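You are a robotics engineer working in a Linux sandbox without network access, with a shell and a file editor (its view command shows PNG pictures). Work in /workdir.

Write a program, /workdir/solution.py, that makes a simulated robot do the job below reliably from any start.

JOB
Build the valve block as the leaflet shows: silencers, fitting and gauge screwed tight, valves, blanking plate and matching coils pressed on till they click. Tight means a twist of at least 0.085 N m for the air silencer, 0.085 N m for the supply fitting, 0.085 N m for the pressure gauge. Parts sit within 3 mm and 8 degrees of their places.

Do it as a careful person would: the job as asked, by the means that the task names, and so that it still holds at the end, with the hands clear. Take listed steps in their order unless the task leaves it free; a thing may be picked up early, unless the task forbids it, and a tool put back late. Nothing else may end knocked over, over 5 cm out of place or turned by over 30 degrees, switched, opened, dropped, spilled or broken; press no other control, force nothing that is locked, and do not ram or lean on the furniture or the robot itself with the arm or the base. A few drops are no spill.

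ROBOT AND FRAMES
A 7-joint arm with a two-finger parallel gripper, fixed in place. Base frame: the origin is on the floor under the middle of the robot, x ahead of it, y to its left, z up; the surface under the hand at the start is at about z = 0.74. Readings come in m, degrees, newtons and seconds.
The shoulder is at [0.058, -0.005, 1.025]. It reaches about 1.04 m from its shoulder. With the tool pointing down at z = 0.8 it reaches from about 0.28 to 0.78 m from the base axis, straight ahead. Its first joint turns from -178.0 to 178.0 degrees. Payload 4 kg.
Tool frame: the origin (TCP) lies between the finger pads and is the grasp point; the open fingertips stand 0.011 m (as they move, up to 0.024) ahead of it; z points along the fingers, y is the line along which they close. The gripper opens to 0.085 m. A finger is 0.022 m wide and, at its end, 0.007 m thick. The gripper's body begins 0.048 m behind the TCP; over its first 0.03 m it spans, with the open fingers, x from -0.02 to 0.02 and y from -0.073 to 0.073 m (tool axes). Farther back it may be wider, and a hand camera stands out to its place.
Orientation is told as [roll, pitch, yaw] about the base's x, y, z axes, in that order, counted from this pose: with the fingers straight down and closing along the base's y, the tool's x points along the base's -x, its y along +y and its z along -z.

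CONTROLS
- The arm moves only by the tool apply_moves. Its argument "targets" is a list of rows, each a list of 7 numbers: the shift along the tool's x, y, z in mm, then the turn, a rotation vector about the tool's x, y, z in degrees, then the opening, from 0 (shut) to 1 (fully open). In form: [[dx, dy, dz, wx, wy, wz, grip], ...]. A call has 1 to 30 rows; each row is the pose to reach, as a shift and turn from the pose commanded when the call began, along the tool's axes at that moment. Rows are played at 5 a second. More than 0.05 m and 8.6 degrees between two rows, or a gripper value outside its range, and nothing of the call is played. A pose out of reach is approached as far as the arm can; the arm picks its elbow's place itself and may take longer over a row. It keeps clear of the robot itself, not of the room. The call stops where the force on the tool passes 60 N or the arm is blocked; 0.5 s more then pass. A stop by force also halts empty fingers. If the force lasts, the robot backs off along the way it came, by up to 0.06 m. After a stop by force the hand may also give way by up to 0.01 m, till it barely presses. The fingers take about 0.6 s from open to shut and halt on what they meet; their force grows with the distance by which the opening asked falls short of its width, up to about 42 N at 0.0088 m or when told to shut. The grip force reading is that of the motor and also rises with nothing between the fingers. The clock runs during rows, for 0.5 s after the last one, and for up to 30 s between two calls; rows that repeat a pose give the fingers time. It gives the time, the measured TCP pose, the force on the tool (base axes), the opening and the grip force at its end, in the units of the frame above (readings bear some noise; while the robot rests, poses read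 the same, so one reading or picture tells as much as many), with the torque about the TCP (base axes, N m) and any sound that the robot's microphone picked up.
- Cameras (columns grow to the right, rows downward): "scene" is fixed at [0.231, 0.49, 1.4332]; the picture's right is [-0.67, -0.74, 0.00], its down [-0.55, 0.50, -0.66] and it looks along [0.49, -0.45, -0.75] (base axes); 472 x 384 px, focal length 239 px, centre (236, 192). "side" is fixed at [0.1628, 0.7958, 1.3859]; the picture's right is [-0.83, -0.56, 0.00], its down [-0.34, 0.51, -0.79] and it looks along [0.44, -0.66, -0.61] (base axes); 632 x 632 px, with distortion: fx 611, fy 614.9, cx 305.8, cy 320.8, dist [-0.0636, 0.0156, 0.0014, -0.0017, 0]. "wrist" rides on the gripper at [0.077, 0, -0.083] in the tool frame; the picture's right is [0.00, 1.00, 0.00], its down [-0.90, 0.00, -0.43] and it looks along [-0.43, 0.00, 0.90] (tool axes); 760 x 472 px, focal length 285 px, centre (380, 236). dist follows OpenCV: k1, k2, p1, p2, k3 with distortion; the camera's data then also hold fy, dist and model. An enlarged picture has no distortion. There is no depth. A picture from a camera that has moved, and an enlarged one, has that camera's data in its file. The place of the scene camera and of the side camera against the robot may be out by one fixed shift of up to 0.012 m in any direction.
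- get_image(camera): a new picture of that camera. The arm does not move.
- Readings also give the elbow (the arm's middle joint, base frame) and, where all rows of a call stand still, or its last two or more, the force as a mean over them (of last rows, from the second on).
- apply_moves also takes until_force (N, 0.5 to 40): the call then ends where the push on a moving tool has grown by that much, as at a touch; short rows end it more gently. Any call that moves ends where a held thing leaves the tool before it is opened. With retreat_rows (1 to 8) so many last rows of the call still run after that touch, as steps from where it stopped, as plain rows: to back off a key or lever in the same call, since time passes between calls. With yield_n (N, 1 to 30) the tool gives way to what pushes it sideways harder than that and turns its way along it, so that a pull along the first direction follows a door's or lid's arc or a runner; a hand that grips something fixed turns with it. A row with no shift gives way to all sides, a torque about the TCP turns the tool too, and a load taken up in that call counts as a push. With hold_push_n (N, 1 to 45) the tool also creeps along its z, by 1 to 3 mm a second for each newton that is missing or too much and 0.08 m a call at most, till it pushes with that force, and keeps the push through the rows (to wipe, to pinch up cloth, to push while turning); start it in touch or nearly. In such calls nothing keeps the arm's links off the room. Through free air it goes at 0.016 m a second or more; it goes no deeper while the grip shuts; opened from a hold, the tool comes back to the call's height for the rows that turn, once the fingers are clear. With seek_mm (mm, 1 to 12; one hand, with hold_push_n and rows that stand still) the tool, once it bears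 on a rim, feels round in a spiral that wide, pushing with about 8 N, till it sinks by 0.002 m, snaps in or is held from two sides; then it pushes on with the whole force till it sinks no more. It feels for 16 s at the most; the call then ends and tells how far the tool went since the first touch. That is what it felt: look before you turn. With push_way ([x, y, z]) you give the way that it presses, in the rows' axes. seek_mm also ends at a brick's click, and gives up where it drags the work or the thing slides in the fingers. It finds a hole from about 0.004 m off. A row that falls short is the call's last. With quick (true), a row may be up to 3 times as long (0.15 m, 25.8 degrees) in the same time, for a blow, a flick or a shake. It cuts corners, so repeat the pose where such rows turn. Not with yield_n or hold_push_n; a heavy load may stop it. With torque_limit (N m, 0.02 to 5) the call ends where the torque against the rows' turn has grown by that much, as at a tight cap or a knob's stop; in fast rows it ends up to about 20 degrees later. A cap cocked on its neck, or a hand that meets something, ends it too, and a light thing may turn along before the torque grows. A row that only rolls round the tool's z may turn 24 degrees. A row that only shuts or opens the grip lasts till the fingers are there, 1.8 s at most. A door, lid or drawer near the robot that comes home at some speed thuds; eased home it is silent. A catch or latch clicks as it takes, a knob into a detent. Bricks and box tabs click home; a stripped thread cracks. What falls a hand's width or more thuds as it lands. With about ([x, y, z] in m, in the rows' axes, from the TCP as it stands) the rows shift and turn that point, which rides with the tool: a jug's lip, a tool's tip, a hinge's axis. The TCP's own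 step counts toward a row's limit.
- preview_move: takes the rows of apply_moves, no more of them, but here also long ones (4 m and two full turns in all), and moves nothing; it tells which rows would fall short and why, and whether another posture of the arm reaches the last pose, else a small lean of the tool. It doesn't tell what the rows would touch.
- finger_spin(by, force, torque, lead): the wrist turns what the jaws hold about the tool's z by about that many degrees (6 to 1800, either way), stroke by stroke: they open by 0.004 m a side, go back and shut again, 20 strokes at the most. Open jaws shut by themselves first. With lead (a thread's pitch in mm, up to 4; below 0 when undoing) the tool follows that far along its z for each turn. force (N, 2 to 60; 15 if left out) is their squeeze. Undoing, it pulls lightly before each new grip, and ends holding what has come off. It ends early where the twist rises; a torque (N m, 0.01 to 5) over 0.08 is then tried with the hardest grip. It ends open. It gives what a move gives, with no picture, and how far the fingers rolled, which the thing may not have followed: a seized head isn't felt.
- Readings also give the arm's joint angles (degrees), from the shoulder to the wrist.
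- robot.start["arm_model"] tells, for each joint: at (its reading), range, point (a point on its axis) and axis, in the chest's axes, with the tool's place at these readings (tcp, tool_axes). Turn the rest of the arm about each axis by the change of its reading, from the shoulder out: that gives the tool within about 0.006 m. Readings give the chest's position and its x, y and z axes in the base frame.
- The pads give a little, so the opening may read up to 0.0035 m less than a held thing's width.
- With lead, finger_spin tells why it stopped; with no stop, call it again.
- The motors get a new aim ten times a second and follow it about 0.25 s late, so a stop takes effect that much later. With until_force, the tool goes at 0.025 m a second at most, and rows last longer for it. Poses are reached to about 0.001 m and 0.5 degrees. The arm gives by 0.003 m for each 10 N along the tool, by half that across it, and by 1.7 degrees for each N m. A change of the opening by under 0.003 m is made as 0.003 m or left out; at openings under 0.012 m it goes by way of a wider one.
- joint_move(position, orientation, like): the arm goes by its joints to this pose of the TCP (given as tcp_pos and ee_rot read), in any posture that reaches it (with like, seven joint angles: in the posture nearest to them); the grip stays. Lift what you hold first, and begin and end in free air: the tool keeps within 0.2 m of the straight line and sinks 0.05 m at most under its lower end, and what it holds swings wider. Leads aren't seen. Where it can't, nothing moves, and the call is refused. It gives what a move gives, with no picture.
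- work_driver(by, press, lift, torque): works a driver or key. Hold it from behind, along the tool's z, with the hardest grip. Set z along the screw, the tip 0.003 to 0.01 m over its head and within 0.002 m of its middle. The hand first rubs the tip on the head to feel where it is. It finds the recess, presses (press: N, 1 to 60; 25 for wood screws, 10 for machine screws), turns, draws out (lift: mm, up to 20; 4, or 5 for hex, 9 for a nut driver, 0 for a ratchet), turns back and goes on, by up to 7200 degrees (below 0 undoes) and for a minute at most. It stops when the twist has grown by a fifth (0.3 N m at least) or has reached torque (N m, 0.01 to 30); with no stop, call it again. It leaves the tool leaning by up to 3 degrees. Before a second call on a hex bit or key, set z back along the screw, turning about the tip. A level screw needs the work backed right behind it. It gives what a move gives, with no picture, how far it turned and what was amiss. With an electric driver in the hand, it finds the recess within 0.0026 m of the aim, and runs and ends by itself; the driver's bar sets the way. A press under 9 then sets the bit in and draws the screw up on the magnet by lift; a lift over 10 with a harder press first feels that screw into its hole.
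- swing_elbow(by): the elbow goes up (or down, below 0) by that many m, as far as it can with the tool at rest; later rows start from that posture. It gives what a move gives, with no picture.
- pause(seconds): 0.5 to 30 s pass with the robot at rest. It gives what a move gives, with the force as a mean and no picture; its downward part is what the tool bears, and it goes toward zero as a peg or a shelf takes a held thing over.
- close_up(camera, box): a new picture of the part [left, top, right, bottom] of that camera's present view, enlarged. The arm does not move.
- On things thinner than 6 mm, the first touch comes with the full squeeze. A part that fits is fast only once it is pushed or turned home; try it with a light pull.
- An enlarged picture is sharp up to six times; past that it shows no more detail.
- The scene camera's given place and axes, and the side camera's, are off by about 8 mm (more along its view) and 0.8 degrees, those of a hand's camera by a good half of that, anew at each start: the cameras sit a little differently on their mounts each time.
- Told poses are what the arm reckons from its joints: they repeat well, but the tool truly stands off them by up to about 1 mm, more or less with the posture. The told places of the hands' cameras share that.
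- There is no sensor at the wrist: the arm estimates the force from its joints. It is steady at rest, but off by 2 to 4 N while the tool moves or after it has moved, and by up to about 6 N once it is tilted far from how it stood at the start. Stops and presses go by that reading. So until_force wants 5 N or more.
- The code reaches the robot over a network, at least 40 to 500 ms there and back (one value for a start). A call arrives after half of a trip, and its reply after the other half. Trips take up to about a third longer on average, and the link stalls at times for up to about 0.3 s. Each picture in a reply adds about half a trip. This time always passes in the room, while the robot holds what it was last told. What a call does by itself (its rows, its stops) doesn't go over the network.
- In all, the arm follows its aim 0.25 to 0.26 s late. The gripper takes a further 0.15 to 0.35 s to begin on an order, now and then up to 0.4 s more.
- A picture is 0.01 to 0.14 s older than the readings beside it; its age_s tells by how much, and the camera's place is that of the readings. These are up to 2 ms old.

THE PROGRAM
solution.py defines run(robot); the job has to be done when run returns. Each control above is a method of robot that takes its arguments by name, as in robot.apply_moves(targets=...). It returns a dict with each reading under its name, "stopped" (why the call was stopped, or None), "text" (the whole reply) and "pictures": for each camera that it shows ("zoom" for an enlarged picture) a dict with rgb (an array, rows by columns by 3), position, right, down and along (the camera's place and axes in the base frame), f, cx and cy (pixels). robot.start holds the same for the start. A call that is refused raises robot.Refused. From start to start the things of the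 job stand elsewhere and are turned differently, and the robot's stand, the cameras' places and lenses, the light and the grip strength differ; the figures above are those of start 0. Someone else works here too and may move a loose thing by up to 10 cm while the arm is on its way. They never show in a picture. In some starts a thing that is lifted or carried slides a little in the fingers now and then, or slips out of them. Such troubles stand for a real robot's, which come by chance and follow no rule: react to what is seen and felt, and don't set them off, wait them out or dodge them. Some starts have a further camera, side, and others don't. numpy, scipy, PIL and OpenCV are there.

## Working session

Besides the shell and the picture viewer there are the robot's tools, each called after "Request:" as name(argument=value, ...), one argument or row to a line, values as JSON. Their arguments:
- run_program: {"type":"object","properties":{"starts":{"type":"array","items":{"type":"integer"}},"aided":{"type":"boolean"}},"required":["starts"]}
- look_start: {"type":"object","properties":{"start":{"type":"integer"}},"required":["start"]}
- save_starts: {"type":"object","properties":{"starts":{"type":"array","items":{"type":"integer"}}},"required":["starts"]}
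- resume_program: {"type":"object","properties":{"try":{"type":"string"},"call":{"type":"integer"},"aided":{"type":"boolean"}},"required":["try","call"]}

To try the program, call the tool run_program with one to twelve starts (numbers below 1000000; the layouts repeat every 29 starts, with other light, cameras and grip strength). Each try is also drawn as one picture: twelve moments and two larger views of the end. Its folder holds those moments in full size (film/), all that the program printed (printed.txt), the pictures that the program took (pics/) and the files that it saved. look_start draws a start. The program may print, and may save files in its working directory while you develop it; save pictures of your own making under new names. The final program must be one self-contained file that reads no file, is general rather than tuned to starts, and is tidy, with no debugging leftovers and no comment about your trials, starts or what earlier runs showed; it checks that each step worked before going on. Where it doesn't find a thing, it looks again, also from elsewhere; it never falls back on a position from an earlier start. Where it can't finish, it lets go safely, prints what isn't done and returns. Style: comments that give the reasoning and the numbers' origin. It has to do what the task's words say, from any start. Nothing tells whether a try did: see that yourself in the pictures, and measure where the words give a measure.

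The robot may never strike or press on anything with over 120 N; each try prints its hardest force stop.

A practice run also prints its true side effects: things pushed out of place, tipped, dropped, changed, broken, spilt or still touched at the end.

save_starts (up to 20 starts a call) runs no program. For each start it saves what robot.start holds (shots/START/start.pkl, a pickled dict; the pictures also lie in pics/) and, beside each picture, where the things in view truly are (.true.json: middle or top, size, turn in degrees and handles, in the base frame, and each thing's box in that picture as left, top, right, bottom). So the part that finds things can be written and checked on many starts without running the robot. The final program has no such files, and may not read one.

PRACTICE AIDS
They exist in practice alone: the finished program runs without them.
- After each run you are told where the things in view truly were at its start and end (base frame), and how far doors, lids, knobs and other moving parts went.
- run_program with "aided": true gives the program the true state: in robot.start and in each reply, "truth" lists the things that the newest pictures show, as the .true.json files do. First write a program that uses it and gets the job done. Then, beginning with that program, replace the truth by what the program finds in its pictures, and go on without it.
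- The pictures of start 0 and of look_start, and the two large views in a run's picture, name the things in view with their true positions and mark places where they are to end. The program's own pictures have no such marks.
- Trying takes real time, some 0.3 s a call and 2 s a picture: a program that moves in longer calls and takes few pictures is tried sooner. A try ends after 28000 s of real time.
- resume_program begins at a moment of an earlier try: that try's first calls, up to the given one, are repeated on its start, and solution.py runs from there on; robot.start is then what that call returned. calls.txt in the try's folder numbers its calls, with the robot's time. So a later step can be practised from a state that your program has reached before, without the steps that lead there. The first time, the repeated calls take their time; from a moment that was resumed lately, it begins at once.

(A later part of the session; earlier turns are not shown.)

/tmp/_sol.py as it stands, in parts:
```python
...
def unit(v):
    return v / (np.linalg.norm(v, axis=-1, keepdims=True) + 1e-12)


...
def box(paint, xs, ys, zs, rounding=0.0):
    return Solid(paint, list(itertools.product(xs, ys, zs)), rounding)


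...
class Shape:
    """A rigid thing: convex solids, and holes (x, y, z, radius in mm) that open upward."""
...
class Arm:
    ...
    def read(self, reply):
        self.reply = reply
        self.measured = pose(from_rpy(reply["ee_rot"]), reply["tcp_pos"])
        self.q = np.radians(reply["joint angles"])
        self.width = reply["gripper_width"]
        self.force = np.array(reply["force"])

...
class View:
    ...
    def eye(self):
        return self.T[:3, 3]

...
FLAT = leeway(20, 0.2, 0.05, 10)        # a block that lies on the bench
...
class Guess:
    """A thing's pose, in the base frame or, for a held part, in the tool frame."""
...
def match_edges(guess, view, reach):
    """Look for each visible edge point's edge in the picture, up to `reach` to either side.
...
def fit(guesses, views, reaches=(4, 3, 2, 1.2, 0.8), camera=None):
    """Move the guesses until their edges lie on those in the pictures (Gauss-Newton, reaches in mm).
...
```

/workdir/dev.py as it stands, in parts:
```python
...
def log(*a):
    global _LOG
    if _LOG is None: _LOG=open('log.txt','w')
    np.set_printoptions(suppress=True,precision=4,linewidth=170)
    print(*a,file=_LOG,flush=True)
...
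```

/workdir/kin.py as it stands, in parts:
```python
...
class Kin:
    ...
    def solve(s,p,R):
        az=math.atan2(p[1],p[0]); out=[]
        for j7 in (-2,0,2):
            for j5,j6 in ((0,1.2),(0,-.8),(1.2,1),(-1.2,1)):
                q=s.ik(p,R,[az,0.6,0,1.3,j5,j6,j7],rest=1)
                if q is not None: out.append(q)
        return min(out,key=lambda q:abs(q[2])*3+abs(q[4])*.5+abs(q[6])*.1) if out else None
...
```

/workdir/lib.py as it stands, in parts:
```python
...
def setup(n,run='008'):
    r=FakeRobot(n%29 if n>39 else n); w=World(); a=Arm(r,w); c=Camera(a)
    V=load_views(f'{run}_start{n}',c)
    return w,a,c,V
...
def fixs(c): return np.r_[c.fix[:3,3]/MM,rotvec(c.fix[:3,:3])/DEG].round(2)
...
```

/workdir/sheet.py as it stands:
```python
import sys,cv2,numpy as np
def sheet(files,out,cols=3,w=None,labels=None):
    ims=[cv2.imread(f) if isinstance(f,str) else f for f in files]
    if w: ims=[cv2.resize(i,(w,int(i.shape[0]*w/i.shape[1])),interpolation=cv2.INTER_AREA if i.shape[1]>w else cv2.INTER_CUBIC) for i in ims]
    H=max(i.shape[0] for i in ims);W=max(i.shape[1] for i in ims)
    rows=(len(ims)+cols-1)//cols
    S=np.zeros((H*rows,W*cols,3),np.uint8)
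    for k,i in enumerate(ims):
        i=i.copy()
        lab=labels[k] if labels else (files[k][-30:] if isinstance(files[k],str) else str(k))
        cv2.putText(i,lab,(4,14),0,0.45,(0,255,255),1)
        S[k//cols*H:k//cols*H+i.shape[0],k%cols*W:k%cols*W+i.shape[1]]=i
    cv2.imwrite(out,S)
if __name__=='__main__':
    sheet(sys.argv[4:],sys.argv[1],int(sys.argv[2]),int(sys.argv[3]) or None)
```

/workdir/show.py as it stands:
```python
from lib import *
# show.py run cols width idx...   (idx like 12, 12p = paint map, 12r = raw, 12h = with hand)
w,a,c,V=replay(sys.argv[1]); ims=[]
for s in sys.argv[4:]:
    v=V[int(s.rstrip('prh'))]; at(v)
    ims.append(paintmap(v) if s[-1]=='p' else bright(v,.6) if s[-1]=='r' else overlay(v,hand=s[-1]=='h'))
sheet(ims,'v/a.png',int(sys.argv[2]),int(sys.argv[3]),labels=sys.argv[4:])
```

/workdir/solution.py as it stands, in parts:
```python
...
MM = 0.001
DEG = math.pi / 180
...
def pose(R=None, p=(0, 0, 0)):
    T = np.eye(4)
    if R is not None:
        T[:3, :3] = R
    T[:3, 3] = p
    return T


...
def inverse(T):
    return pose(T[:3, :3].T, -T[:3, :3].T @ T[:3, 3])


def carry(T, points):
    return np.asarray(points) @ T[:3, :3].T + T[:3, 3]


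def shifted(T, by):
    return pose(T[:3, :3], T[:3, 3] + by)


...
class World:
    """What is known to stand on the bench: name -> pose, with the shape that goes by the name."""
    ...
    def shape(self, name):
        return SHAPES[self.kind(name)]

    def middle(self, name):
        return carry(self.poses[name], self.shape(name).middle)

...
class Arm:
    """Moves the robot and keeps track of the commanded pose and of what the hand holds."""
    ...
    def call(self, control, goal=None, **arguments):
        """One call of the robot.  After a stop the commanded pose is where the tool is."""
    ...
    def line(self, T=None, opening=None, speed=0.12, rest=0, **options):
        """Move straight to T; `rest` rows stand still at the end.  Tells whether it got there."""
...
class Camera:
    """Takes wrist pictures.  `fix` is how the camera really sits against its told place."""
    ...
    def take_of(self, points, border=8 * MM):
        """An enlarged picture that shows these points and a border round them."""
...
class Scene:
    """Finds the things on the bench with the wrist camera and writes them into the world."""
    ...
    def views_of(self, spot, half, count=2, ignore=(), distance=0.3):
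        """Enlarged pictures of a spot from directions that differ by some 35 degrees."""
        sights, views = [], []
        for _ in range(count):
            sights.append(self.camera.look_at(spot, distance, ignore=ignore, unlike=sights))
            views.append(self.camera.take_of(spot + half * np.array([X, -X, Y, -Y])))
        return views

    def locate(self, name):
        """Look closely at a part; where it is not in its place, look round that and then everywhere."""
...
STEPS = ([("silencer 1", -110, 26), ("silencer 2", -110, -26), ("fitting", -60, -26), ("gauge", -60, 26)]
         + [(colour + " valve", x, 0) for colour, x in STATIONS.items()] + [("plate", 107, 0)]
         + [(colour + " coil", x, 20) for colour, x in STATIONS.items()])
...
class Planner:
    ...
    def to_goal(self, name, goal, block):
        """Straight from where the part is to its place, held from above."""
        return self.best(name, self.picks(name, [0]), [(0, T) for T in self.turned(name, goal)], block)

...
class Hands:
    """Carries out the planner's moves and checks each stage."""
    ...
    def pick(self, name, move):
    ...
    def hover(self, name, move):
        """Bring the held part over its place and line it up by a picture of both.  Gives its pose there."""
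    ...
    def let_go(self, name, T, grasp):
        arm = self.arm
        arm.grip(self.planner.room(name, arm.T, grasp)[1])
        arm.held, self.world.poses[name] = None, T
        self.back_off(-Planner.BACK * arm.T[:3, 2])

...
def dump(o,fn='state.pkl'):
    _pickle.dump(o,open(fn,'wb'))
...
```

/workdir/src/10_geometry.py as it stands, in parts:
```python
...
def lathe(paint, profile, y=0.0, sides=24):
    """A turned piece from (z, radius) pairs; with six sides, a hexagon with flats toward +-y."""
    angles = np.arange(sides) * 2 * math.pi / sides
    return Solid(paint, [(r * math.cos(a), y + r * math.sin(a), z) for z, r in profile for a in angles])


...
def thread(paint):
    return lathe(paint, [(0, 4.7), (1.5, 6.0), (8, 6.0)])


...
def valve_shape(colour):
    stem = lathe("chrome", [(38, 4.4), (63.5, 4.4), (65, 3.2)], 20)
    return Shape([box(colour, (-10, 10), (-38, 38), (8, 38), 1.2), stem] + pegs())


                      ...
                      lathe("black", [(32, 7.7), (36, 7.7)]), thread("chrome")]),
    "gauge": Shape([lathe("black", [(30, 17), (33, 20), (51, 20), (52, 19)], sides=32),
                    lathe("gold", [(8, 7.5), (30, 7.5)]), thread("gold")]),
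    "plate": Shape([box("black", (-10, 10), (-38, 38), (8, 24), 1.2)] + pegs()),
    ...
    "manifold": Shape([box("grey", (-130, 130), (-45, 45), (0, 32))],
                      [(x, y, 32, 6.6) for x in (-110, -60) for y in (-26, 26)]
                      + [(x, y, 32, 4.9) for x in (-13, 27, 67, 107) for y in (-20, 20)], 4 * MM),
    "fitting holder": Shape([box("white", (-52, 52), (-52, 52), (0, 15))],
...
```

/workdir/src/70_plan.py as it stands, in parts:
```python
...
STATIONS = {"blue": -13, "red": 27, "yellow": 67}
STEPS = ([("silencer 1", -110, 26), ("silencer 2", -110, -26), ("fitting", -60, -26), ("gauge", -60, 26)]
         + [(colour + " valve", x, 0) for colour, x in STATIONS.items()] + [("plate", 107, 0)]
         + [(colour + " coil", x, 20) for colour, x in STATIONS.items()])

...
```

View /workdir/v/a.png

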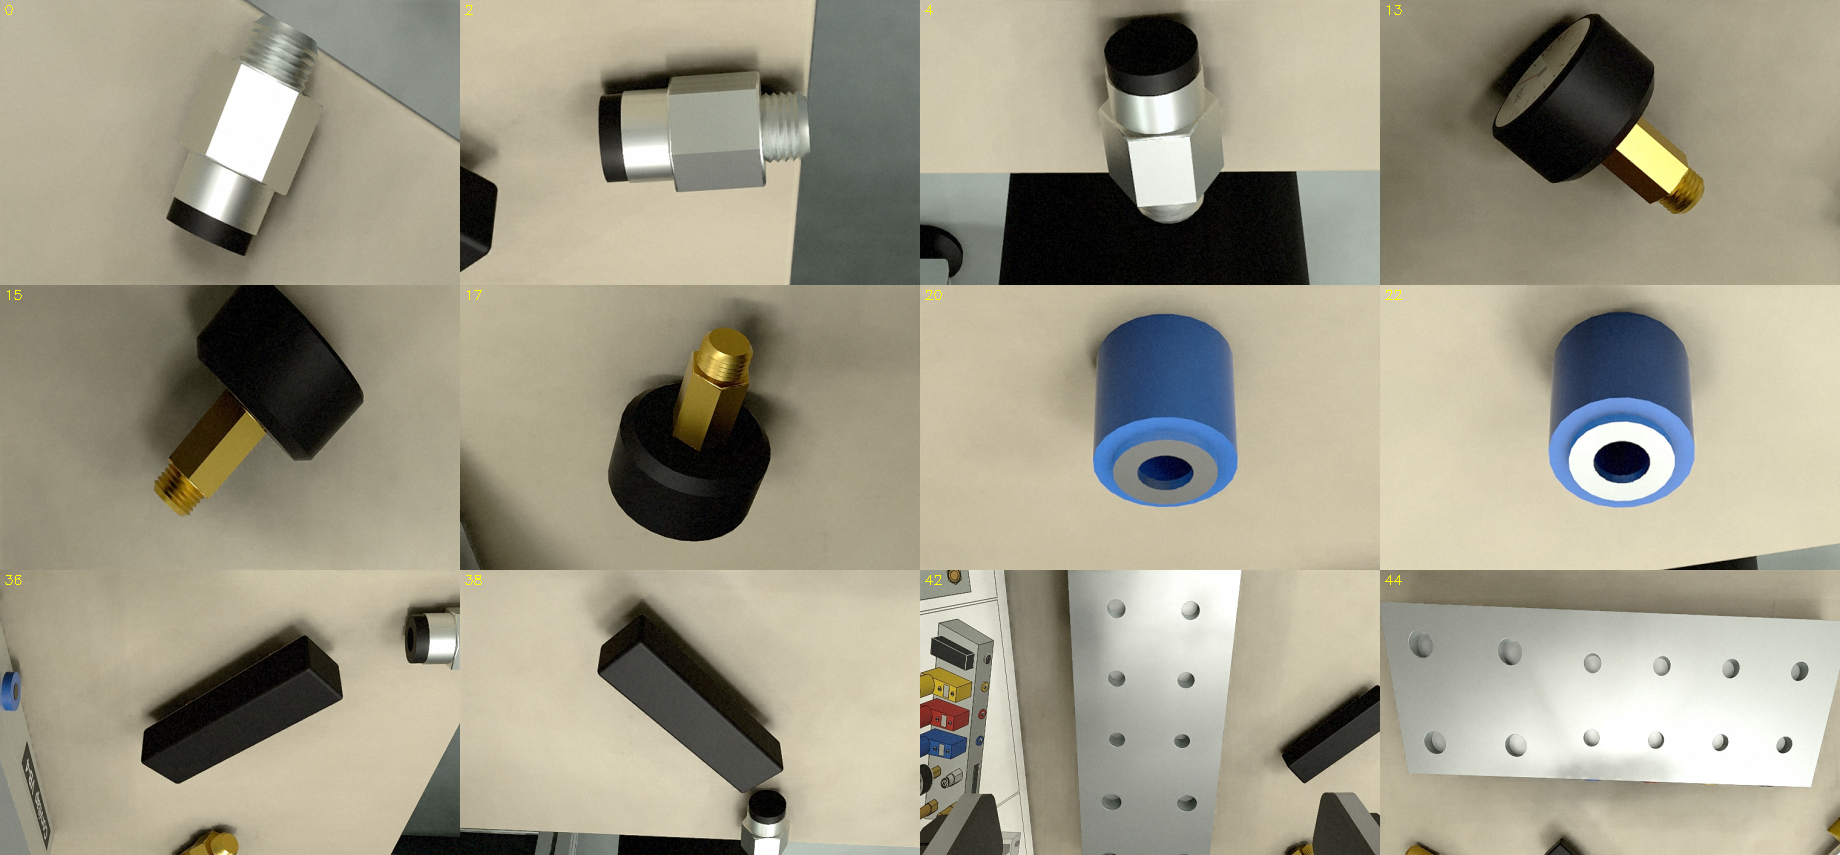

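```bash
cd /workdir && ls runs/009_start26 && head -5 runs/009_start26/calls.txt && tail -4 runs/009_start26/calls.txt | cut -c1-200 && tail -4 runs/009_start26/log.txt | cut -c1-250
python3 - <<'E'
import re
s=open('src/10_geometry.py').read()
s=s.replace('[(38, 4.4), (63.5, 4.4), (65, 3.2)], 20)','[(38, 4.5), (64, 4.5), (65, 3.5)], 22)')
s=s.replace('''(51, 20), (52, 19)], sides=32),
                    lathe("gold", [(8, 7.5), (30, 7.5)]), thread("gold")]),''','''(51, 20), (52, 19)], sides=32),
                    lathe("plain", [(52, 18), (52.2, 18)]), lathe("gold", [(8, 7.5), (30, 7.5)]), thread("gold")]),''')
open('src/10_geometry.py','w').write(s)
s=open('src/70_plan.py').read()
s=s.replace('" coil", x, 20)','" coil", x, 22)')
open('src/70_plan.py','w').write(s)
E
```

```text
calls.txt
film
film.png
log.txt
pics
printed.txt
solution.py
state.pkl
views.pkl
1 2.9 s joint_move
2 5.8 s joint_move
3 8.8 s joint_move
4 11.7 s joint_move
5 12.0 s get_image
174 374.0 s apply_moves
175 375.3 s apply_moves
176 377.3 s apply_moves
177 378.5 s apply_moves
  #175 t=375.3 apply_moves 1 {'until_force': 6} p=[0.6275, -0.0871, 0.7784] r=[0.3, 50.9, -89.8] F=[-0.4, 1.4, 3.6] w=75.9 gf=43.2 err[0.4 0.6 1.4] q=[-30, 72, -1, 54, -42, 87, 135] 
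put blue valve short by 1.6561633128341358
  #176 t=377.3 apply_moves 4  p=[0.6275, -0.0873, 0.7775] r=[0.3, 50.9, -89.8] F=[-1.1, 1.0, 0.8] w=85.1 gf=0.1 err[0.4 0.4 0.5] q=[-30, 72, -1, 54, -42, 86, 135] 
  #177 t=378.5 apply_moves 2  p=[0.6262, -0.1233, 0.805] r=[0.2, 50.9, -89.9] F=[-1.2, 1.7, 0.1] w=85.1 gf=0.2 err[-0.7 -0.6 -0.4] q=[-33, 72, -1, 48, -40, 93, 133] 
```

```bash
cd /workdir && cat > build.py <<'E'
import sys,glob,re,pickle,base64,zlib
def source(final=False,extra=()):
    parts=[open(f).read() for f in sorted(glob.glob('/workdir/src/*.py'))]
    s=''.join(parts)
    if final: return ''.join(l for l in s.splitlines(True) if not l.rstrip().endswith('# DEV'))
    return s+'\n'+open('/workdir/dev.py').read()+''.join('\n'+open(f).read() for f in extra)
def states(run):
    import os
    out=[]
    if not os.path.exists(f'runs/{run}/states.pkl'): return out
    f=open(f'runs/{run}/states.pkl','rb')
    while True:
        try: out.append(pickle.load(f))
        except EOFError: return out
if __name__=='__main__':
    a=sys.argv[1:]; s=source('--final' in a,[f for f in a if f.endswith('.py')])
    if '--resume' in a:
        run,n=a[a.index('--resume')+1:][:2]; n=int(n)
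        st=[x for x in states(run) if x['n']==n][-1]
        s+='\nimport base64,zlib\nRESUME=_pickle.loads(zlib.decompress(base64.b64decode(%r)))\n'%base64.b64encode(zlib.compress(pickle.dumps(st))).decode()
    compile(s,'solution.py','exec'); open('/workdir/solution.py','w').write(s); print(len(s.splitlines()),'lines')
E
python3 - <<'E'
import pickle,numpy as np
st=pickle.load(open('/workdir/runs/009_start26/state.pkl','rb')); s=pickle.load(open('/workdir/shots/26/start.pkl','rb'))
w=dict(s['pictures']['wrist']); w['rgb']=np.zeros_like(w['rgb'])
st['start']={k:s[k] for k in('arm_model','chest axes','chest position')}; st['start']['pictures']={'wrist':w}
print(st.keys(),st['n'],list(st['poses']))
pickle.dump(st,open('/workdir/runs/009_start26/states.pkl','wb'))
E
cat >> dev.py <<'E'
RESUME=None
class _Resumed:
    def __init__(s,robot): s._r=robot; s.start={**robot.start,**RESUME['start']}; _N[0]=RESUME['n']
    def __getattr__(s,k): return getattr(s._r,k)
E
cat > ex6.py <<'E'
def run(robot):
    robot=_Resumed(robot)
    world=World(); arm=Arm(robot,world); cam=Camera(arm); scene=Scene(cam); P=Planner(arm); H=Hands(scene,P)
    world.poses,world.bench,cam.fix,cam.bench_colour,arm.T=[RESUME[k] for k in('poses','bench','fix','colour','T')]
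    def show(tag,T):
        log('   >>',tag,'dz',round((arm.measured[2,3]-T[2,3])/MM,1),'dxy',((arm.measured-T)[:2,3]/MM).round(1),'M',arm.reply['moment'],'F',arm.reply['force'])
    for name,x,y in [STEPS[0],STEPS[4],STEPS[8]]:
        goal=world.poses['manifold']@pose(None,np.array([x,y,32-8+38*('coil' in name)])*MM)
        block='blue valve' if 'coil' in name else 'manifold'
        try:
            scene.locate(name); log('==',name,world.middle(name),math.acos(world.poses[name][2,2])/DEG)
            m=P.to_goal(name,goal,'manifold')
            if 'coil' in name and not m:
                V=world.poses.pop('blue valve'); m=P.to_goal(name,goal,'manifold'); world.poses['blue valve']=V
            log('== move',m.block,m.cost,m.grasp.lean/DEG,m.grasp.width,m.destination[:3,3])
            H.pick(name,m)
            if 'coil' in name: Planner.HOVER=0.04
            T=H.hover(name,m); tool=T@inverse(arm.hold)
            arm.line(shifted(tool,(0.03 if 'coil' in name else 0.011)*Z))
            arm.line(tool,until_force=6); show('touch',tool)
            arm.call('pause',seconds=0.5); show('rest',tool)
            cam.take_of(carry(T,world.shape(name).corners))
            if 'silencer' in name:
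                for k in range(8):
                    arm.call('finger_spin',by=360,force=15,torque=0.11,lead=1.3); show('spin',tool)
                    cam.take_of(carry(T,world.shape(name).corners))
                    if 'twist' in str(arm.reply['stopped']) or 'tight' in str(arm.reply['stopped']): break
                arm.opening=arm.width
            else:
                for f in (10,20,30,40):
                    arm.line(rest=6,hold_push_n=f); arm.T=arm.measured; show(f'push{f}',tool)
                    cam.take_of(carry(T,world.shape(name).corners))
                    if 'click' in arm.reply['text']: break
            H.let_go(name,T,m.grasp)
            scene.views_of(world.middle(name),0.05,1,[name])
        except Trouble as e:
            log('TROUBLE',e)
            if arm.held: break
E
python3 build.py ex6.py --resume 009_start26 177
```

```text
dict_keys(['poses', 'bench', 'fix', 'colour', 'T', 'n', 'start']) 177 ['manifold', 'fitting holder', 'valve holder', 'leaflet', 'red valve', 'yellow valve', 'plate', 'gauge', 'blue coil', 'red coil', 'yellow coil', 'silencer 2', 'silencer 1', 'blue valve']
1561 lines
```

Request:
resume_program(
  try="009_start26",
  call=177,
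)

```text
start 26: the program ran to its end; ended at 583 s after 75 calls; force stops 0; side effects: none; picture: runs/010_start26/film.png
truly, at the start (base frame, m): valve manifold middle [0.636, 0.12, 0.756], turned -90.0 degrees; air silencer middle [0.694, 0.382, 0.748], turned 5.0 degrees; air silencer middle [0.621, 0.48, 0.748], turned -154.0 degrees; supply fitting middle [0.659, 0.282, 0.749], turned 170.0 degrees; pressure gauge middle [0.538, 0.251, 0.76], turned -47.0 degrees; blue valve middle [0.51, -0.029, 0.75], turned 107.0 degrees; red valve middle [0.508, -0.322, 0.75], turned 55.0 degrees; yellow valve middle [0.508, 0.122, 0.75], turned -157.0 degrees; blanking plate middle [0.757, -0.167, 0.752], turned 7.0 degrees; blue solenoid coil middle [0.673, -0.283, 0.753], turned 33.0 degrees; red solenoid coil middle [0.514, -0.191, 0.753], turned 146.0 degrees; yellow solenoid coil middle [0.508, -0.125, 0.753], turned -120.0 degrees; valve holder middle [0.628, -0.145, 0.747], turned -90.0 degrees
truly, at the end (base frame, m): valve manifold middle [0.637, 0.12, 0.756], turned -90.0 degrees; air silencer middle [0.664, 0.23, 0.785], turned 39.0 degrees; air silencer middle [0.621, 0.48, 0.748], turned -154.0 degrees; supply fitting middle [0.659, 0.282, 0.749], turned 170.0 degrees; pressure gauge middle [0.538, 0.251, 0.76], turned -47.0 degrees; blue valve middle [0.639, 0.133, 0.797], turned -90.0 degrees; red valve middle [0.508, -0.322, 0.75], turned 55.0 degrees; yellow valve middle [0.508, 0.122, 0.75], turned -157.0 degrees; blanking plate middle [0.757, -0.167, 0.752], turned 7.0 degrees; blue solenoid coil middle [0.743, -0.28, 0.753], turned 34.0 degrees; red solenoid coil middle [0.514, -0.191, 0.753], turned 146.0 degrees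; yellow solenoid coil middle [0.508, -0.125, 0.753], turned -120.0 degrees; valve holder middle [0.628, -0.145, 0.747], turned -90.0 degrees; tissue paper roll middle [0.823, -0.59, 0.865], turned -90.0 degrees; label feeder middle [0.614, -0.66, 0.777], turned -90.0 degrees; red module box middle [0.443, -0.585, 0.753], turned -88.0 degrees
```

```bash
cd /workdir && grep -v -E "joint_move|^[a-z 12]+ \[\(" runs/010_start26/log.txt | sed 's/ q=\[[^]]*\]//' | cut -c1-420
```

```text
  #182 picture 0 f=1454.4 real=263
  #184 picture 1 f=1529.4 real=266
== silencer 1 [0.5632 0.3297 0.7666] 0.761155879215464
== move manifold 0.17500858280107334 0.0 0.016 [0.6641 0.229  0.7635]
  #185 t=392.6 apply_moves 4  p=[0.5324, 0.3877, 1.0003] r=[-8.9, -20.6, -26.8] F=[0.5, -1.0, 0.8] w=28.4 gf=0.1 err[ 0.5 -0.3 -0.1] 
  #187 picture 2 f=1703.6 real=270
pre-grasp silencer 1 0.89 0.94 0.79 [ 0.2 -0.4  0.1  0.  -0.   1.2]
  #188 t=396.6 apply_moves 1  p=[0.564, 0.3288, 0.8146] r=[-0.5, 0.1, -60.3] F=[-0.3, -0.6, 1.1] w=28.4 gf=0.0 err[ 0.1 -0.7  0. ] 
  #189 t=398.4 apply_moves 1 {'until_force': 10} p=[0.5643, 0.3292, 0.7921] r=[-0.6, 0.1, -60.3] F=[0.1, -1.4, 2.3] w=28.4 gf=0.1 err[ 0.7 -0.2  0. ] 
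  #190 t=400.4 apply_moves 4  p=[0.564, 0.329, 0.7921] r=[-0.5, 0.2, -60.3] F=[-0.2, -1.1, 1.7] w=15.6 gf=43.7 err[ 0.4 -0.4  0. ] 
  #191 t=401.8 apply_moves 3  p=[0.5632, 0.3287, 0.8222] r=[-0.5, 0.2, -60.3] F=[0.2, -0.1, -1.3] w=15.6 gf=44.0 err[-0.4 -0.7  0.1] 
  #195 picture 3 f=564.3 real=283
hold silencer 1 0.99 0.61 [ 0.9  0.4  0.3  0.4  0.8 -0.1]
block manifold 0.97 0.31 [ 0.5 -0.  -0.  -0.  -0.  -0. ]
  #196 t=409.8 apply_moves 1  p=[0.6644, 0.2283, 0.8205] r=[0.6, -0.8, -60.3] F=[-1.0, -0.5, 2.1] w=15.6 gf=44.3 err[-0.   0.  -0.8] 
  #197 t=411.0 apply_moves 1 {'until_force': 6} p=[0.6644, 0.2282, 0.813] r=[0.6, -0.7, -60.3] F=[-1.8, -1.4, 7.4] w=15.6 gf=44.1 err[-0.  -0.1  2.7] 
   >> touch dz 2.7 dxy [-0.  -0.1] M [0.17, -0.16, 0.08] F [-1.8, -1.4, 7.4]
  #198 t=412.3 pause  {'seconds': 0.5} p=[0.6644, 0.2282, 0.813] r=[0.6, -0.7, -60.4] F=[-1.8, -1.4, 7.4] w=15.6 gf=43.3  
   >> rest dz 2.7 dxy [-0.  -0.1] M [0.16, -0.17, 0.08] F [-1.8, -1.4, 7.4]
  #199 picture 4 f=1224.3 real=290
  #200 t=435.1 finger_spin  {'by': 360, 'force': 15, 'torque': 0.11, 'lead': 1.3} p=[0.6638, 0.2304, 0.8114] r=[-0.3, 1.1, 119.9] F=[0.1, 0.0, 0.6] w=24.0 gf=0.0  fingers rolled: 360.0 | strokes: 3
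   >> spin dz 1.1 dxy [-0.6  2.1] M [0.07, -0.22, -0.18] F [0.1, 0.0, 0.6]
  #201 picture 5 f=1223.5 real=315
  #202 t=467.5 finger_spin  {'by': 360, 'force': 15, 'torque': 0.11, 'lead': 1.3} p=[0.6638, 0.23, 0.81] r=[-0.2, 0.9, 120.2] F=[0.1, -0.3, 1.1] w=24.0 gf=0.0  fingers rolled: 360.0 | strokes: 4
   >> spin dz -0.3 dxy [-0.6  1.7] M [0.18, -0.12, -0.02] F [0.1, -0.3, 1.1]
  #203 picture 6 f=1201.7 real=346
  #204 t=507.9 finger_spin  {'by': 360, 'force': 15, 'torque': 0.11, 'lead': 1.3} p=[0.6635, 0.23, 0.8096] r=[0.6, 1.0, -178.1] F=[0.6, -0.3, 0.0] w=24.0 gf=0.1  fingers rolled: 327.0 | strokes: 5 | stopped: the twist at the wrist rose to the torque asked for
   >> spin dz -0.7 dxy [-0.9  1.7] M [0.04, -0.06, -0.02] F [0.6, -0.3, 0.0]
  #205 picture 7 f=1197.3 real=383
  #206 t=510.0 apply_moves 4  p=[0.6635, 0.23, 0.8096] r=[0.6, 1.0, -178.1] F=[0.6, -0.3, 0.0] w=27.9 gf=0.0 err[0. 0. 0.] 
  #207 t=511.2 apply_moves 2  p=[0.6624, 0.2302, 0.8552] r=[0.6, 1.0, -178.1] F=[-1.3, -0.1, -0.1] w=27.9 gf=0.1 err[-0.3 -0.2  0.6] 
  #209 picture 8 f=1111.3 real=389
  #212 picture 9 f=1003.3 real=391
  #214 picture 10 f=873.8 real=396
== blue valve [ 0.6271 -0.0777  0.7788] 0.08823884423163315
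== move manifold 0.2147546702056085 0.0 0.02 [0.6381 0.1321 0.7635]
  #215 t=526.1 apply_moves 4  p=[0.5637, 0.0396, 0.9816] r=[30.3, 7.0, -176.2] F=[0.9, -0.8, 0.1] w=31.9 gf=0.0 err[ 0.4  0.2 -0.1] 
  #218 picture 11 f=756.1 real=407
pre-grasp blue valve 0.73 0.98 0.93 [-0.5 -0.2 -0.2  0.   0.  -0.1]
  #219 t=532.1 apply_moves 1  p=[0.6265, -0.0787, 0.8102] r=[-0.1, -0.1, 179.6] F=[-0.5, 0.5, 1.2] w=31.9 gf=0.2 err[-0.1 -0.8  0.3] 
  #220 t=533.9 apply_moves 1 {'until_force': 10} p=[0.6266, -0.0781, 0.7875] r=[-0.1, -0.1, 179.6] F=[-0.7, 0.5, 2.2] w=31.9 gf=0.2 err[-0.  -0.2  0.1] 
  #221 t=535.9 apply_moves 4  p=[0.6267, -0.0779, 0.7876] r=[-0.1, 0.0, 179.7] F=[-0.6, 1.1, 2.3] w=20.0 gf=43.5 err[ 0.1 -0.   0.2] 
  #222 t=537.3 apply_moves 3  p=[0.6262, -0.0779, 0.8179] r=[0.0, 0.0, 179.6] F=[-0.5, 0.0, -1.2] w=20.0 gf=44.2 err[-0.4 -0.   0.5] 
  #227 picture 12 f=325.9 real=420
hold blue valve 0.99 0.83 [ 0.3  0.6 -0.   0.9 -0.3 -0.2]
block manifold 0.93 0.77 [-0.5 -0.1 -0.2  0.  -0.  -0. ]
  #228 t=544.5 apply_moves 1  p=[0.6371, 0.132, 0.8165] r=[0.6, 0.3, 179.5] F=[-0.7, -0.3, 0.7] w=20.0 gf=43.2 err[-0.1 -0.6  0.8] 
  #229 t=546.0 apply_moves 1 {'until_force': 6} p=[0.6379, 0.1328, 0.8117] r=[0.7, 0.3, 179.7] F=[0.5, -0.4, 1.6] w=20.0 gf=44.1 err[0.7 0.2 7. ] stopped in row 1: the force on the tool changed by as much as was asked; the commanded pose now lies on the row's line, as far along as the tool got
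   >> touch dz 7.0 dxy [0.7 0.2] M [0.02, 0.02, -0.04] F [0.5, -0.4, 1.6]
  #230 t=547.3 pause  {'seconds': 0.5} p=[0.6377, 0.1327, 0.8119] r=[0.5, 0.4, 179.7] F=[1.6, 1.4, 1.5] w=20.0 gf=43.8  
   >> rest dz 7.2 dxy [0.5 0.1] M [0.08, -0.03, -0.04] F [1.6, 1.4, 1.5]
  #231 picture 13 f=590.3 real=425
  #232 t=550.0 apply_moves 7 {'hold_push_n': 10} p=[0.6375, 0.1327, 0.811] r=[0.5, 0.4, 179.7] F=[-0.4, 1.6, 9.1] w=20.0 gf=43.7 err[-0.2  0.  -0.9] 
   >> push10 dz 6.3 dxy [0.3 0.1] M [0.02, 0.07, -0.04] F [-0.4, 1.6, 9.1]
  #233 picture 14 f=585.2 real=430
  #234 t=552.7 apply_moves 7 {'hold_push_n': 20} p=[0.6374, 0.1328, 0.8087] r=[0.5, 0.5, 179.8] F=[-4.2, 0.3, 19.0] w=20.0 gf=43.8 err[-0.1  0.1 -2.3] 
   >> push20 dz 4.0 dxy [0.2 0.2] M [0.08, 0.11, -0.03] F [-4.2, 0.3, 19.0]
  #235 picture 15 f=576.4 real=435
  #236 t=555.5 apply_moves 7 {'hold_push_n': 30} p=[0.6377, 0.1328, 0.8039] r=[0.4, 0.6, 179.8] F=[-8.9, 0.2, 28.6] w=20.0 gf=44.0 err[ 0.3  0.  -4.8] heard: snap
   >> push30 dz -0.8 dxy [0.5 0.2] M [-0.07, -0.14, 0.09] F [-8.9, 0.2, 28.6]
  #237 picture 16 f=556.1 real=441
  #238 t=558.2 apply_moves 7 {'hold_push_n': 40} p=[0.6378, 0.1328, 0.8036] r=[0.3, 0.8, 179.8] F=[-13.3, -0.6, 39.1] w=20.0 gf=43.9 err[ 0.1  0.  -0.3] 
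   >> push40 dz -1.1 dxy [0.6 0.2] M [-0.09, 0.15, 0.17] F [-13.3, -0.6, 39.1]
  #239 picture 17 f=553.9 real=447
  #240 t=561.6 apply_moves 4  p=[0.6378, 0.1327, 0.8035] r=[0.3, 0.8, 179.8] F=[-0.2, 0.9, 2.4] w=31.9 gf=0.1 err[ 0.  -0.1 -0.1] 
  #241 t=563.0 apply_moves 2  p=[0.6369, 0.1326, 0.8254] r=[0.8, 0.1, 179.8] F=[0.6, -0.7, 0.1] w=31.9 gf=0.1 err[ -0.3  -0.4 -23.2] 
  #243 picture 18 f=1111.3 real=453
  #246 picture 19 f=1547.9 real=457
  #249 picture 20 f=1703.6 real=462
== blue coil [ 0.6732 -0.2836  0.7527] 0.20046889918924296
== move manifold 0.2696954803906009 0.0 0.025 [0.6601 0.132  0.8015]
  #250 t=580.0 apply_moves 4  p=[0.637, -0.2137, 0.9804] r=[16.9, -16.7, -125.1] F=[-0.6, -2.0, 0.8] w=37.2 gf=0.0 err[-0.3  0.1 -0.2] 
  #252 picture 21 f=1547.0 real=467
pre-grasp blue coil -0.16 0.0 1.0 [0. 0. 0. 0. 0. 0.]
TROUBLE the blue coil is not where it was
```

```bash
cd /workdir && cat > solution.py <<'E'
def run(robot):
    def tr(r):
        for t in r.get('truth') or []:
            if 'silencer' in t['name'] and t['centre'][2]>0.77 or 'manifold' in t['name']: print('   ',{k:v for k,v in t.items() if k not in('box','size')})
    print(list(robot.start))
    tr(robot.get_image(camera='wrist'))
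    for q in (0.11,0.15,0.2,0.3,0.5,0.8,1.5):
        r=robot.finger_spin(by=120,force=15,torque=q,lead=1.3)
        print(q,r['t'],r['tcp_pos'],r['ee_rot'],r['stopped'],r.get('fingers rolled'),r.get('strokes'),r.get('heard'),r['moment'])
        tr(robot.get_image(camera='wrist'))
    print({k:v for k,v in r.items() if k not in('text','truth')})
E
```

```text
(no output)
```

Request:
resume_program(
  try="010_start26",
  call=205,
  aided=true,
)

```text
start 26: the program ran to its end; ended at 606 s after 15 calls; force stops 0; side effects: none; picture: runs/011_start26/film.png
truly, at the start (base frame, m): valve manifold middle [0.636, 0.12, 0.756], turned -90.0 degrees; air silencer middle [0.694, 0.382, 0.748], turned 5.0 degrees; air silencer middle [0.621, 0.48, 0.748], turned -154.0 degrees; supply fitting middle [0.659, 0.282, 0.749], turned 170.0 degrees; pressure gauge middle [0.538, 0.251, 0.76], turned -47.0 degrees; blue valve middle [0.51, -0.029, 0.75], turned 107.0 degrees; red valve middle [0.508, -0.322, 0.75], turned 55.0 degrees; yellow valve middle [0.508, 0.122, 0.75], turned -157.0 degrees; blanking plate middle [0.757, -0.167, 0.752], turned 7.0 degrees; blue solenoid coil middle [0.673, -0.283, 0.753], turned 33.0 degrees; red solenoid coil middle [0.514, -0.191, 0.753], turned 146.0 degrees; yellow solenoid coil middle [0.508, -0.125, 0.753], turned -120.0 degrees; valve holder middle [0.628, -0.145, 0.747], turned -90.0 degrees
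truly, at the end (base frame, m): valve manifold middle [0.636, 0.12, 0.756], turned -90.0 degrees; air silencer middle [0.664, 0.23, 0.785], turned 34.0 degrees; air silencer middle [0.621, 0.48, 0.748], turned -154.0 degrees; supply fitting middle [0.659, 0.282, 0.749], turned 170.0 degrees; pressure gauge middle [0.538, 0.251, 0.76], turned -47.0 degrees; blue valve middle [0.627, -0.077, 0.779], turned -90.0 degrees; red valve middle [0.508, -0.322, 0.75], turned 55.0 degrees; yellow valve middle [0.508, 0.122, 0.75], turned -157.0 degrees; blanking plate middle [0.757, -0.167, 0.752], turned 7.0 degrees; red solenoid coil middle [0.514, -0.191, 0.753], turned 146.0 degrees; yellow solenoid coil middle [0.508, -0.125, 0.753], turned -120.0 degrees; fitting holder middle [0.593, 0.36, 0.747], turned -90.0 degrees; valve block leaflet middle [0.818, 0.12, 0.873], turned -90.0 degrees; valve holder middle [0.628, -0.145, 0.747], turned -90.0 degrees
299, 0.8098] [0.6, 1.0, 177.1] the twist at the wrist rose to the torque asked for 1.0 2 None [0.19, -0.12, 0.13]
    {'name': 'valve manifold', 'centre': [0.637, 0.12, 0.756], 'yaw': -90.0, 'tilt': 0, 'foot_top_z': [0.74, 0.772]}
    {'name': 'air silencer', 'centre': [0.664, 0.23, 0.785], 'yaw': 34.0, 'tilt': 0, 'foot_top_z': [0.764, 0.806]}
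0.2 544.0 [0.6634, 0.2299, 0.8099] [0.5, 0.9, 173.8] the twist at the wrist rose to the torque asked for 2.0 2 None [0.05, -0.07, 0.2]
    {'name': 'valve manifold', 'centre': [0.637, 0.12, 0.756], 'yaw': -90.0, 'tilt': 0, 'foot_top_z': [0.74, 0.772]}
    {'name': 'air silencer', 'centre': [0.664, 0.23, 0.785], 'yaw': 36.0, 'tilt': 0, 'foot_top_z': [0.764, 0.806]}
0.3 555.4 [0.6636, 0.2295, 0.8104] [-1.1, 0.1, 53.9] None 120.0 2 None [0.09, -0.02, 0.12]
    {'name': 'valve manifold', 'centre': [0.637, 0.12, 0.756], 'yaw': -90.0, 'tilt': 0, 'foot_top_z': [0.74, 0.772]}
    {'name': 'air silencer', 'centre': [0.664, 0.23, 0.785], 'yaw': 34.0, 'tilt': 0, 'foot_top_z': [0.764, 0.806]}
0.5 572.1 [0.6635, 0.2293, 0.8106] [-0.9, 0.3, 53.9] None 120.0 2 None [0.05, -0.13, -0.05]
    {'name': 'valve manifold', 'centre': [0.637, 0.12, 0.756], 'yaw': -90.0, 'tilt': 0, 'foot_top_z': [0.74, 0.772]}
    {'name': 'air silencer', 'centre': [0.664, 0.23, 0.785], 'yaw': 34.0, 'tilt': 0, 'foot_top_z': [0.764, 0.806]}
0.8 588.5 [0.6626, 0.2283, 0.8112] [-0.9, 0.4, 54.5] None 120.0 2 None [-0.09, -0.05, -0.04]
    {'name': 'valve manifold', 'centre': [0.636, 0.12, 0.756], 'yaw': -90.0, 'tilt': 0, 'foot_top_z': [0.74, 0.772]}
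    {'name': 'air silencer', 'centre': [0.664, 0.23, 0.785], 'yaw': 34.0, 'tilt': 0, 'foot_top_z': [0.764, 0.806]}
1.5 605.0 [0.6634, 0.2275, 0.8119] [-0.7, 0.9, 54.6] None 120.0 2 None [0.04, -0.22, 0.01]
    {'name': 'valve manifold', 'centre': [0.636, 0.12, 0.756], 'yaw': -90.0, 'tilt': 0, 'foot_top_z': [0.74, 0.772]}
    {'name': 'air silencer', 'centre': [0.664, 0.23, 0.785], 'yaw': 34.0, 'tilt': 0, 'foot_top_z': [0.764, 0.806]}
{'stopped': None, 't': 605.0, 'tcp_pos': [0.6634, 0.2275, 0.8119], 'ee_rot': [-0.7, 0.9, 54.6], 'force': [-0.4, 0.2, 0.9], 'mean force': [-0.89, 0.21, 1.21], 'moment': [0.04, -0.22, 0.01], 'gripper_width': 0.024, 'grip_force': 0.2, 'joint angles': [31.9, 59.8, 27.6, 55.8, -24.1, 69.6, -133.7], 'elbow': [0.3731, 0.188, 1.234], 'chest position': [-0.0001, 0.0, 1.0246], 'chest axes': [[1.0, 0.0, 0.0], [0.0, 1.0, 0.0], [0.0, 0.0, 1.0]], 'fingers rolled': 120.0, 'strokes': 2, 'pictures': {}}
```

```bash
cd /workdir && head -12 runs/011_start26/printed.txt | cut -c1-260; tail -16 runs/011_start26/calls.txt; python3 show.py 010_start26 4 460 4r 5r 6r 7r 8r 13r 16r 18
```

```text
['stopped', 'text', 't', 'tcp_pos', 'ee_rot', 'force', 'moment', 'gripper_width', 'grip_force', 'joint angles', 'elbow', 'chest position', 'chest axes', '4.20 times; it has an f, cx and cy of its own', 'truth', 'pictures', 'arm_model']
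    {'name': 'valve manifold', 'centre': [0.637, 0.12, 0.756], 'yaw': -90.0, 'tilt': 0, 'foot_top_z': [0.74, 0.772]}
    {'name': 'air silencer', 'centre': [0.664, 0.23, 0.785], 'yaw': 39.0, 'tilt': 0, 'foot_top_z': [0.764, 0.806]}
0.11 520.1 [0.6633, 0.2299, 0.8097] [0.6, 0.9, -179.0] the twist at the wrist rose to the torque asked for 0.0 2 None [0.1, -0.18, 0.07]
    {'name': 'valve manifold', 'centre': [0.637, 0.12, 0.756], 'yaw': -90.0, 'tilt': 0, 'foot_top_z': [0.74, 0.772]}
    {'name': 'air silencer', 'centre': [0.664, 0.23, 0.785], 'yaw': 36.0, 'tilt': 0, 'foot_top_z': [0.764, 0.806]}
0.15 532.1 [0.6635, 0.2299, 0.8098] [0.6, 1.0, 177.1] the twist at the wrist rose to the torque asked for 1.0 2 None [0.19, -0.12, 0.13]
    {'name': 'valve manifold', 'centre': [0.637, 0.12, 0.756], 'yaw': -90.0, 'tilt': 0, 'foot_top_z': [0.74, 0.772]}
    {'name': 'air silencer', 'centre': [0.664, 0.23, 0.785], 'yaw': 34.0, 'tilt': 0, 'foot_top_z': [0.764, 0.806]}
0.2 544.0 [0.6634, 0.2299, 0.8099] [0.5, 0.9, 173.8] the twist at the wrist rose to the torque asked for 2.0 2 None [0.05, -0.07, 0.2]
    {'name': 'valve manifold', 'centre': [0.637, 0.12, 0.756], 'yaw': -90.0, 'tilt': 0, 'foot_top_z': [0.74, 0.772]}
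    {'name': 'air silencer', 'centre': [0.664, 0.23, 0.785], 'yaw': 36.0, 'tilt': 0, 'foot_top_z': [0.764, 0.806]}
205 508.2 s close_up
206 508.7 s get_image
207 520.1 s finger_spin
208 520.5 s get_image
209 532.1 s finger_spin
210 532.4 s get_image
211 544.0 s finger_spin
212 544.3 s get_image
213 555.4 s finger_spin
214 555.8 s get_image
215 572.1 s finger_spin
216 572.5 s get_image
217 588.5 s finger_spin
218 588.9 s get_image
219 605.0 s finger_spin
220 605.3 s get_image
```

View /workdir/v/a.png

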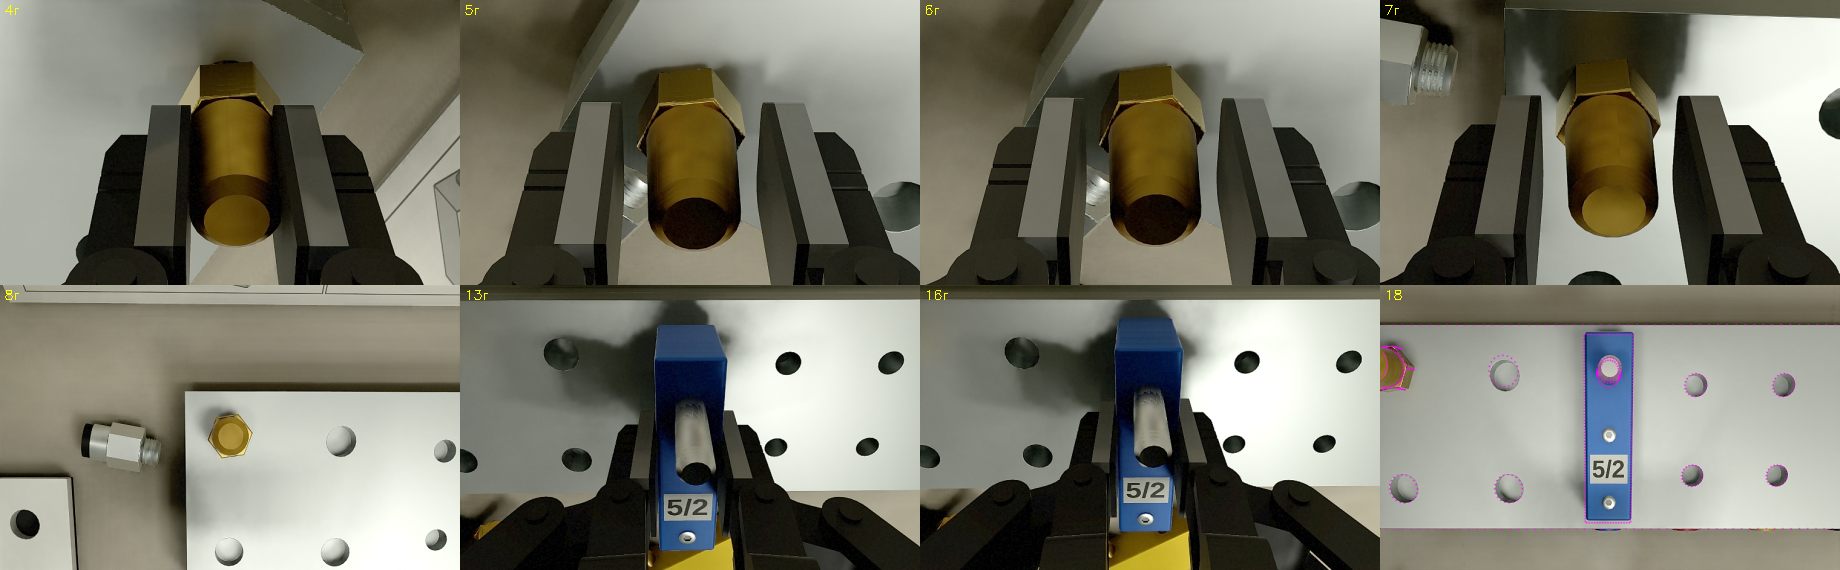

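```bash
cd /workdir
cat > m2.py <<'E'
from lib import *
import lib; lib.log=lambda *a:0
cal=pickle.load(open('cal008.pkl','rb')); print(type(cal), list(cal)[:6] if isinstance(cal,dict) else len(cal))
def holes(g,views):
    out=[]
    for h in g.shape.holes:
        sh=Shape([box('grey',(-130,130),(-45,45),(0,32))],[h/MM],4*MM); A=[];b=[];W=[]
        for v in views:
            q=Guess(g.name,g.T,FLAT); q.shape=sh
            for _ in [0]:
                f=match_edges(q,v,2.5*MM)
                if not f: continue
                p,n,o,w,_,_=f; l=carry(inverse(g.T),p); k=(np.linalg.norm(l[:,:2]-h[:2],axis=1)<h[3]+1e-4)
                nl=n[k]@g.T[:3,:3]; rad=unit((l[k]-h[:3])*[1,1,0])
                A.append(np.c_[nl[:,:2],(nl*rad).sum(1)]); b.append(o[k]); W.append(w[k])
        A,b,W=np.vstack(A),np.concatenate(b),np.concatenate(W); x=np.zeros(3)
        for s in (3,2,1,.5,.3,.3):
            ww=W/(1+((b-A@x)/(s*MM))**2)**2; x=np.linalg.solve((A.T*ww)@A+np.eye(3),(A.T*ww)@b)
        out.append((np.r_[h[:2],h[3]]+x)/MM)
    return np.array(out)
R=[]
for n in (0,3,5,10,12,21):
    w,a,c,V=setup(n); w.bench,w.poses,c.bench_colour,G=pickle.load(open(f'close008_{n}.pkl','rb'))
    vs=V[21:26]; g=Guess('manifold',w.poses['manifold'],FLAT); fit([g],vs,(8,6,4,3,2,1.2,.8,.8),c); print(n,fixs(c),round(g.support,2))
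    R.append(holes(g,vs))
print(np.c_[np.median(R,0),np.std(R,0)].round(2))
E
python3 m2.py
```

```text
<class 'dict'> [0, 3, 5, 10, 12, 21]
0 [-2.44  4.08 -1.4   0.21  0.02 -0.1 ] 0.86
3 [-1.05  1.62 -5.26  0.19  0.06  0.05] 0.76
5 [-1.82  3.52  7.33  0.09  0.12 -0.16] 0.87
10 [-6.27  0.69 -6.02 -0.69  0.83  0.43] 0.18
12 [ 2.67  0.31  1.6  -0.2   0.09 -0.37] 0.81
21 [ 3.56 -3.79 -1.24 -0.13 -0.25 -0.23] 0.8
[[-109.92  -26.08    6.54    0.17    0.06    0.09]
 [-109.97   25.95    6.46    0.39    0.42    0.08]
 [ -59.95  -26.03    6.55    0.18    0.16    0.18]
 [ -59.93   23.9     6.38    0.16    0.52    0.07]
 [ -12.97  -20.04    4.8     0.17    0.33    0.1 ]
 [ -12.96   19.98    4.81    0.21    0.33    0.33]
 [  26.96  -20.02    4.73    0.36    0.47    0.15]
 [  27.01   19.99    4.76    0.09    0.24    0.13]
 [  66.97  -19.99    4.67    0.11    0.55    0.13]
 [  67.06   19.99    4.69    0.32    0.15    0.11]
 [ 106.96  -20.01    4.62    0.13    0.05    0.1 ]
 [ 107.     19.96    4.65    0.2     0.42    0.32]]
```

```bash
cd /workdir && python3 - <<'E'
s=open('src/10_geometry.py').read()
s=s.replace("[(x, y, 32, 6.6) for x in (-110, -60) for y in (-26, 26)]","[(x, y, 32, 6.5) for x, y in ((-110, -26), (-110, 26), (-60, -26), (-60, 24))]").replace("(x, y, 32, 4.9)","(x, y, 32, 4.75)")
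open('src/10_geometry.py','w').write(s)
s=open('src/70_plan.py').read()
s=s.replace('("gauge", -60, 26)','("gauge", -60, 24)')
open('src/70_plan.py','w').write(s)
E
python3 show.py 009_start26 5 380 0r 1r 2r 3r 4r 5r 6r 7r 8r 9r 10r 11r 12r 13r 14r
```

```text
(no output)
```

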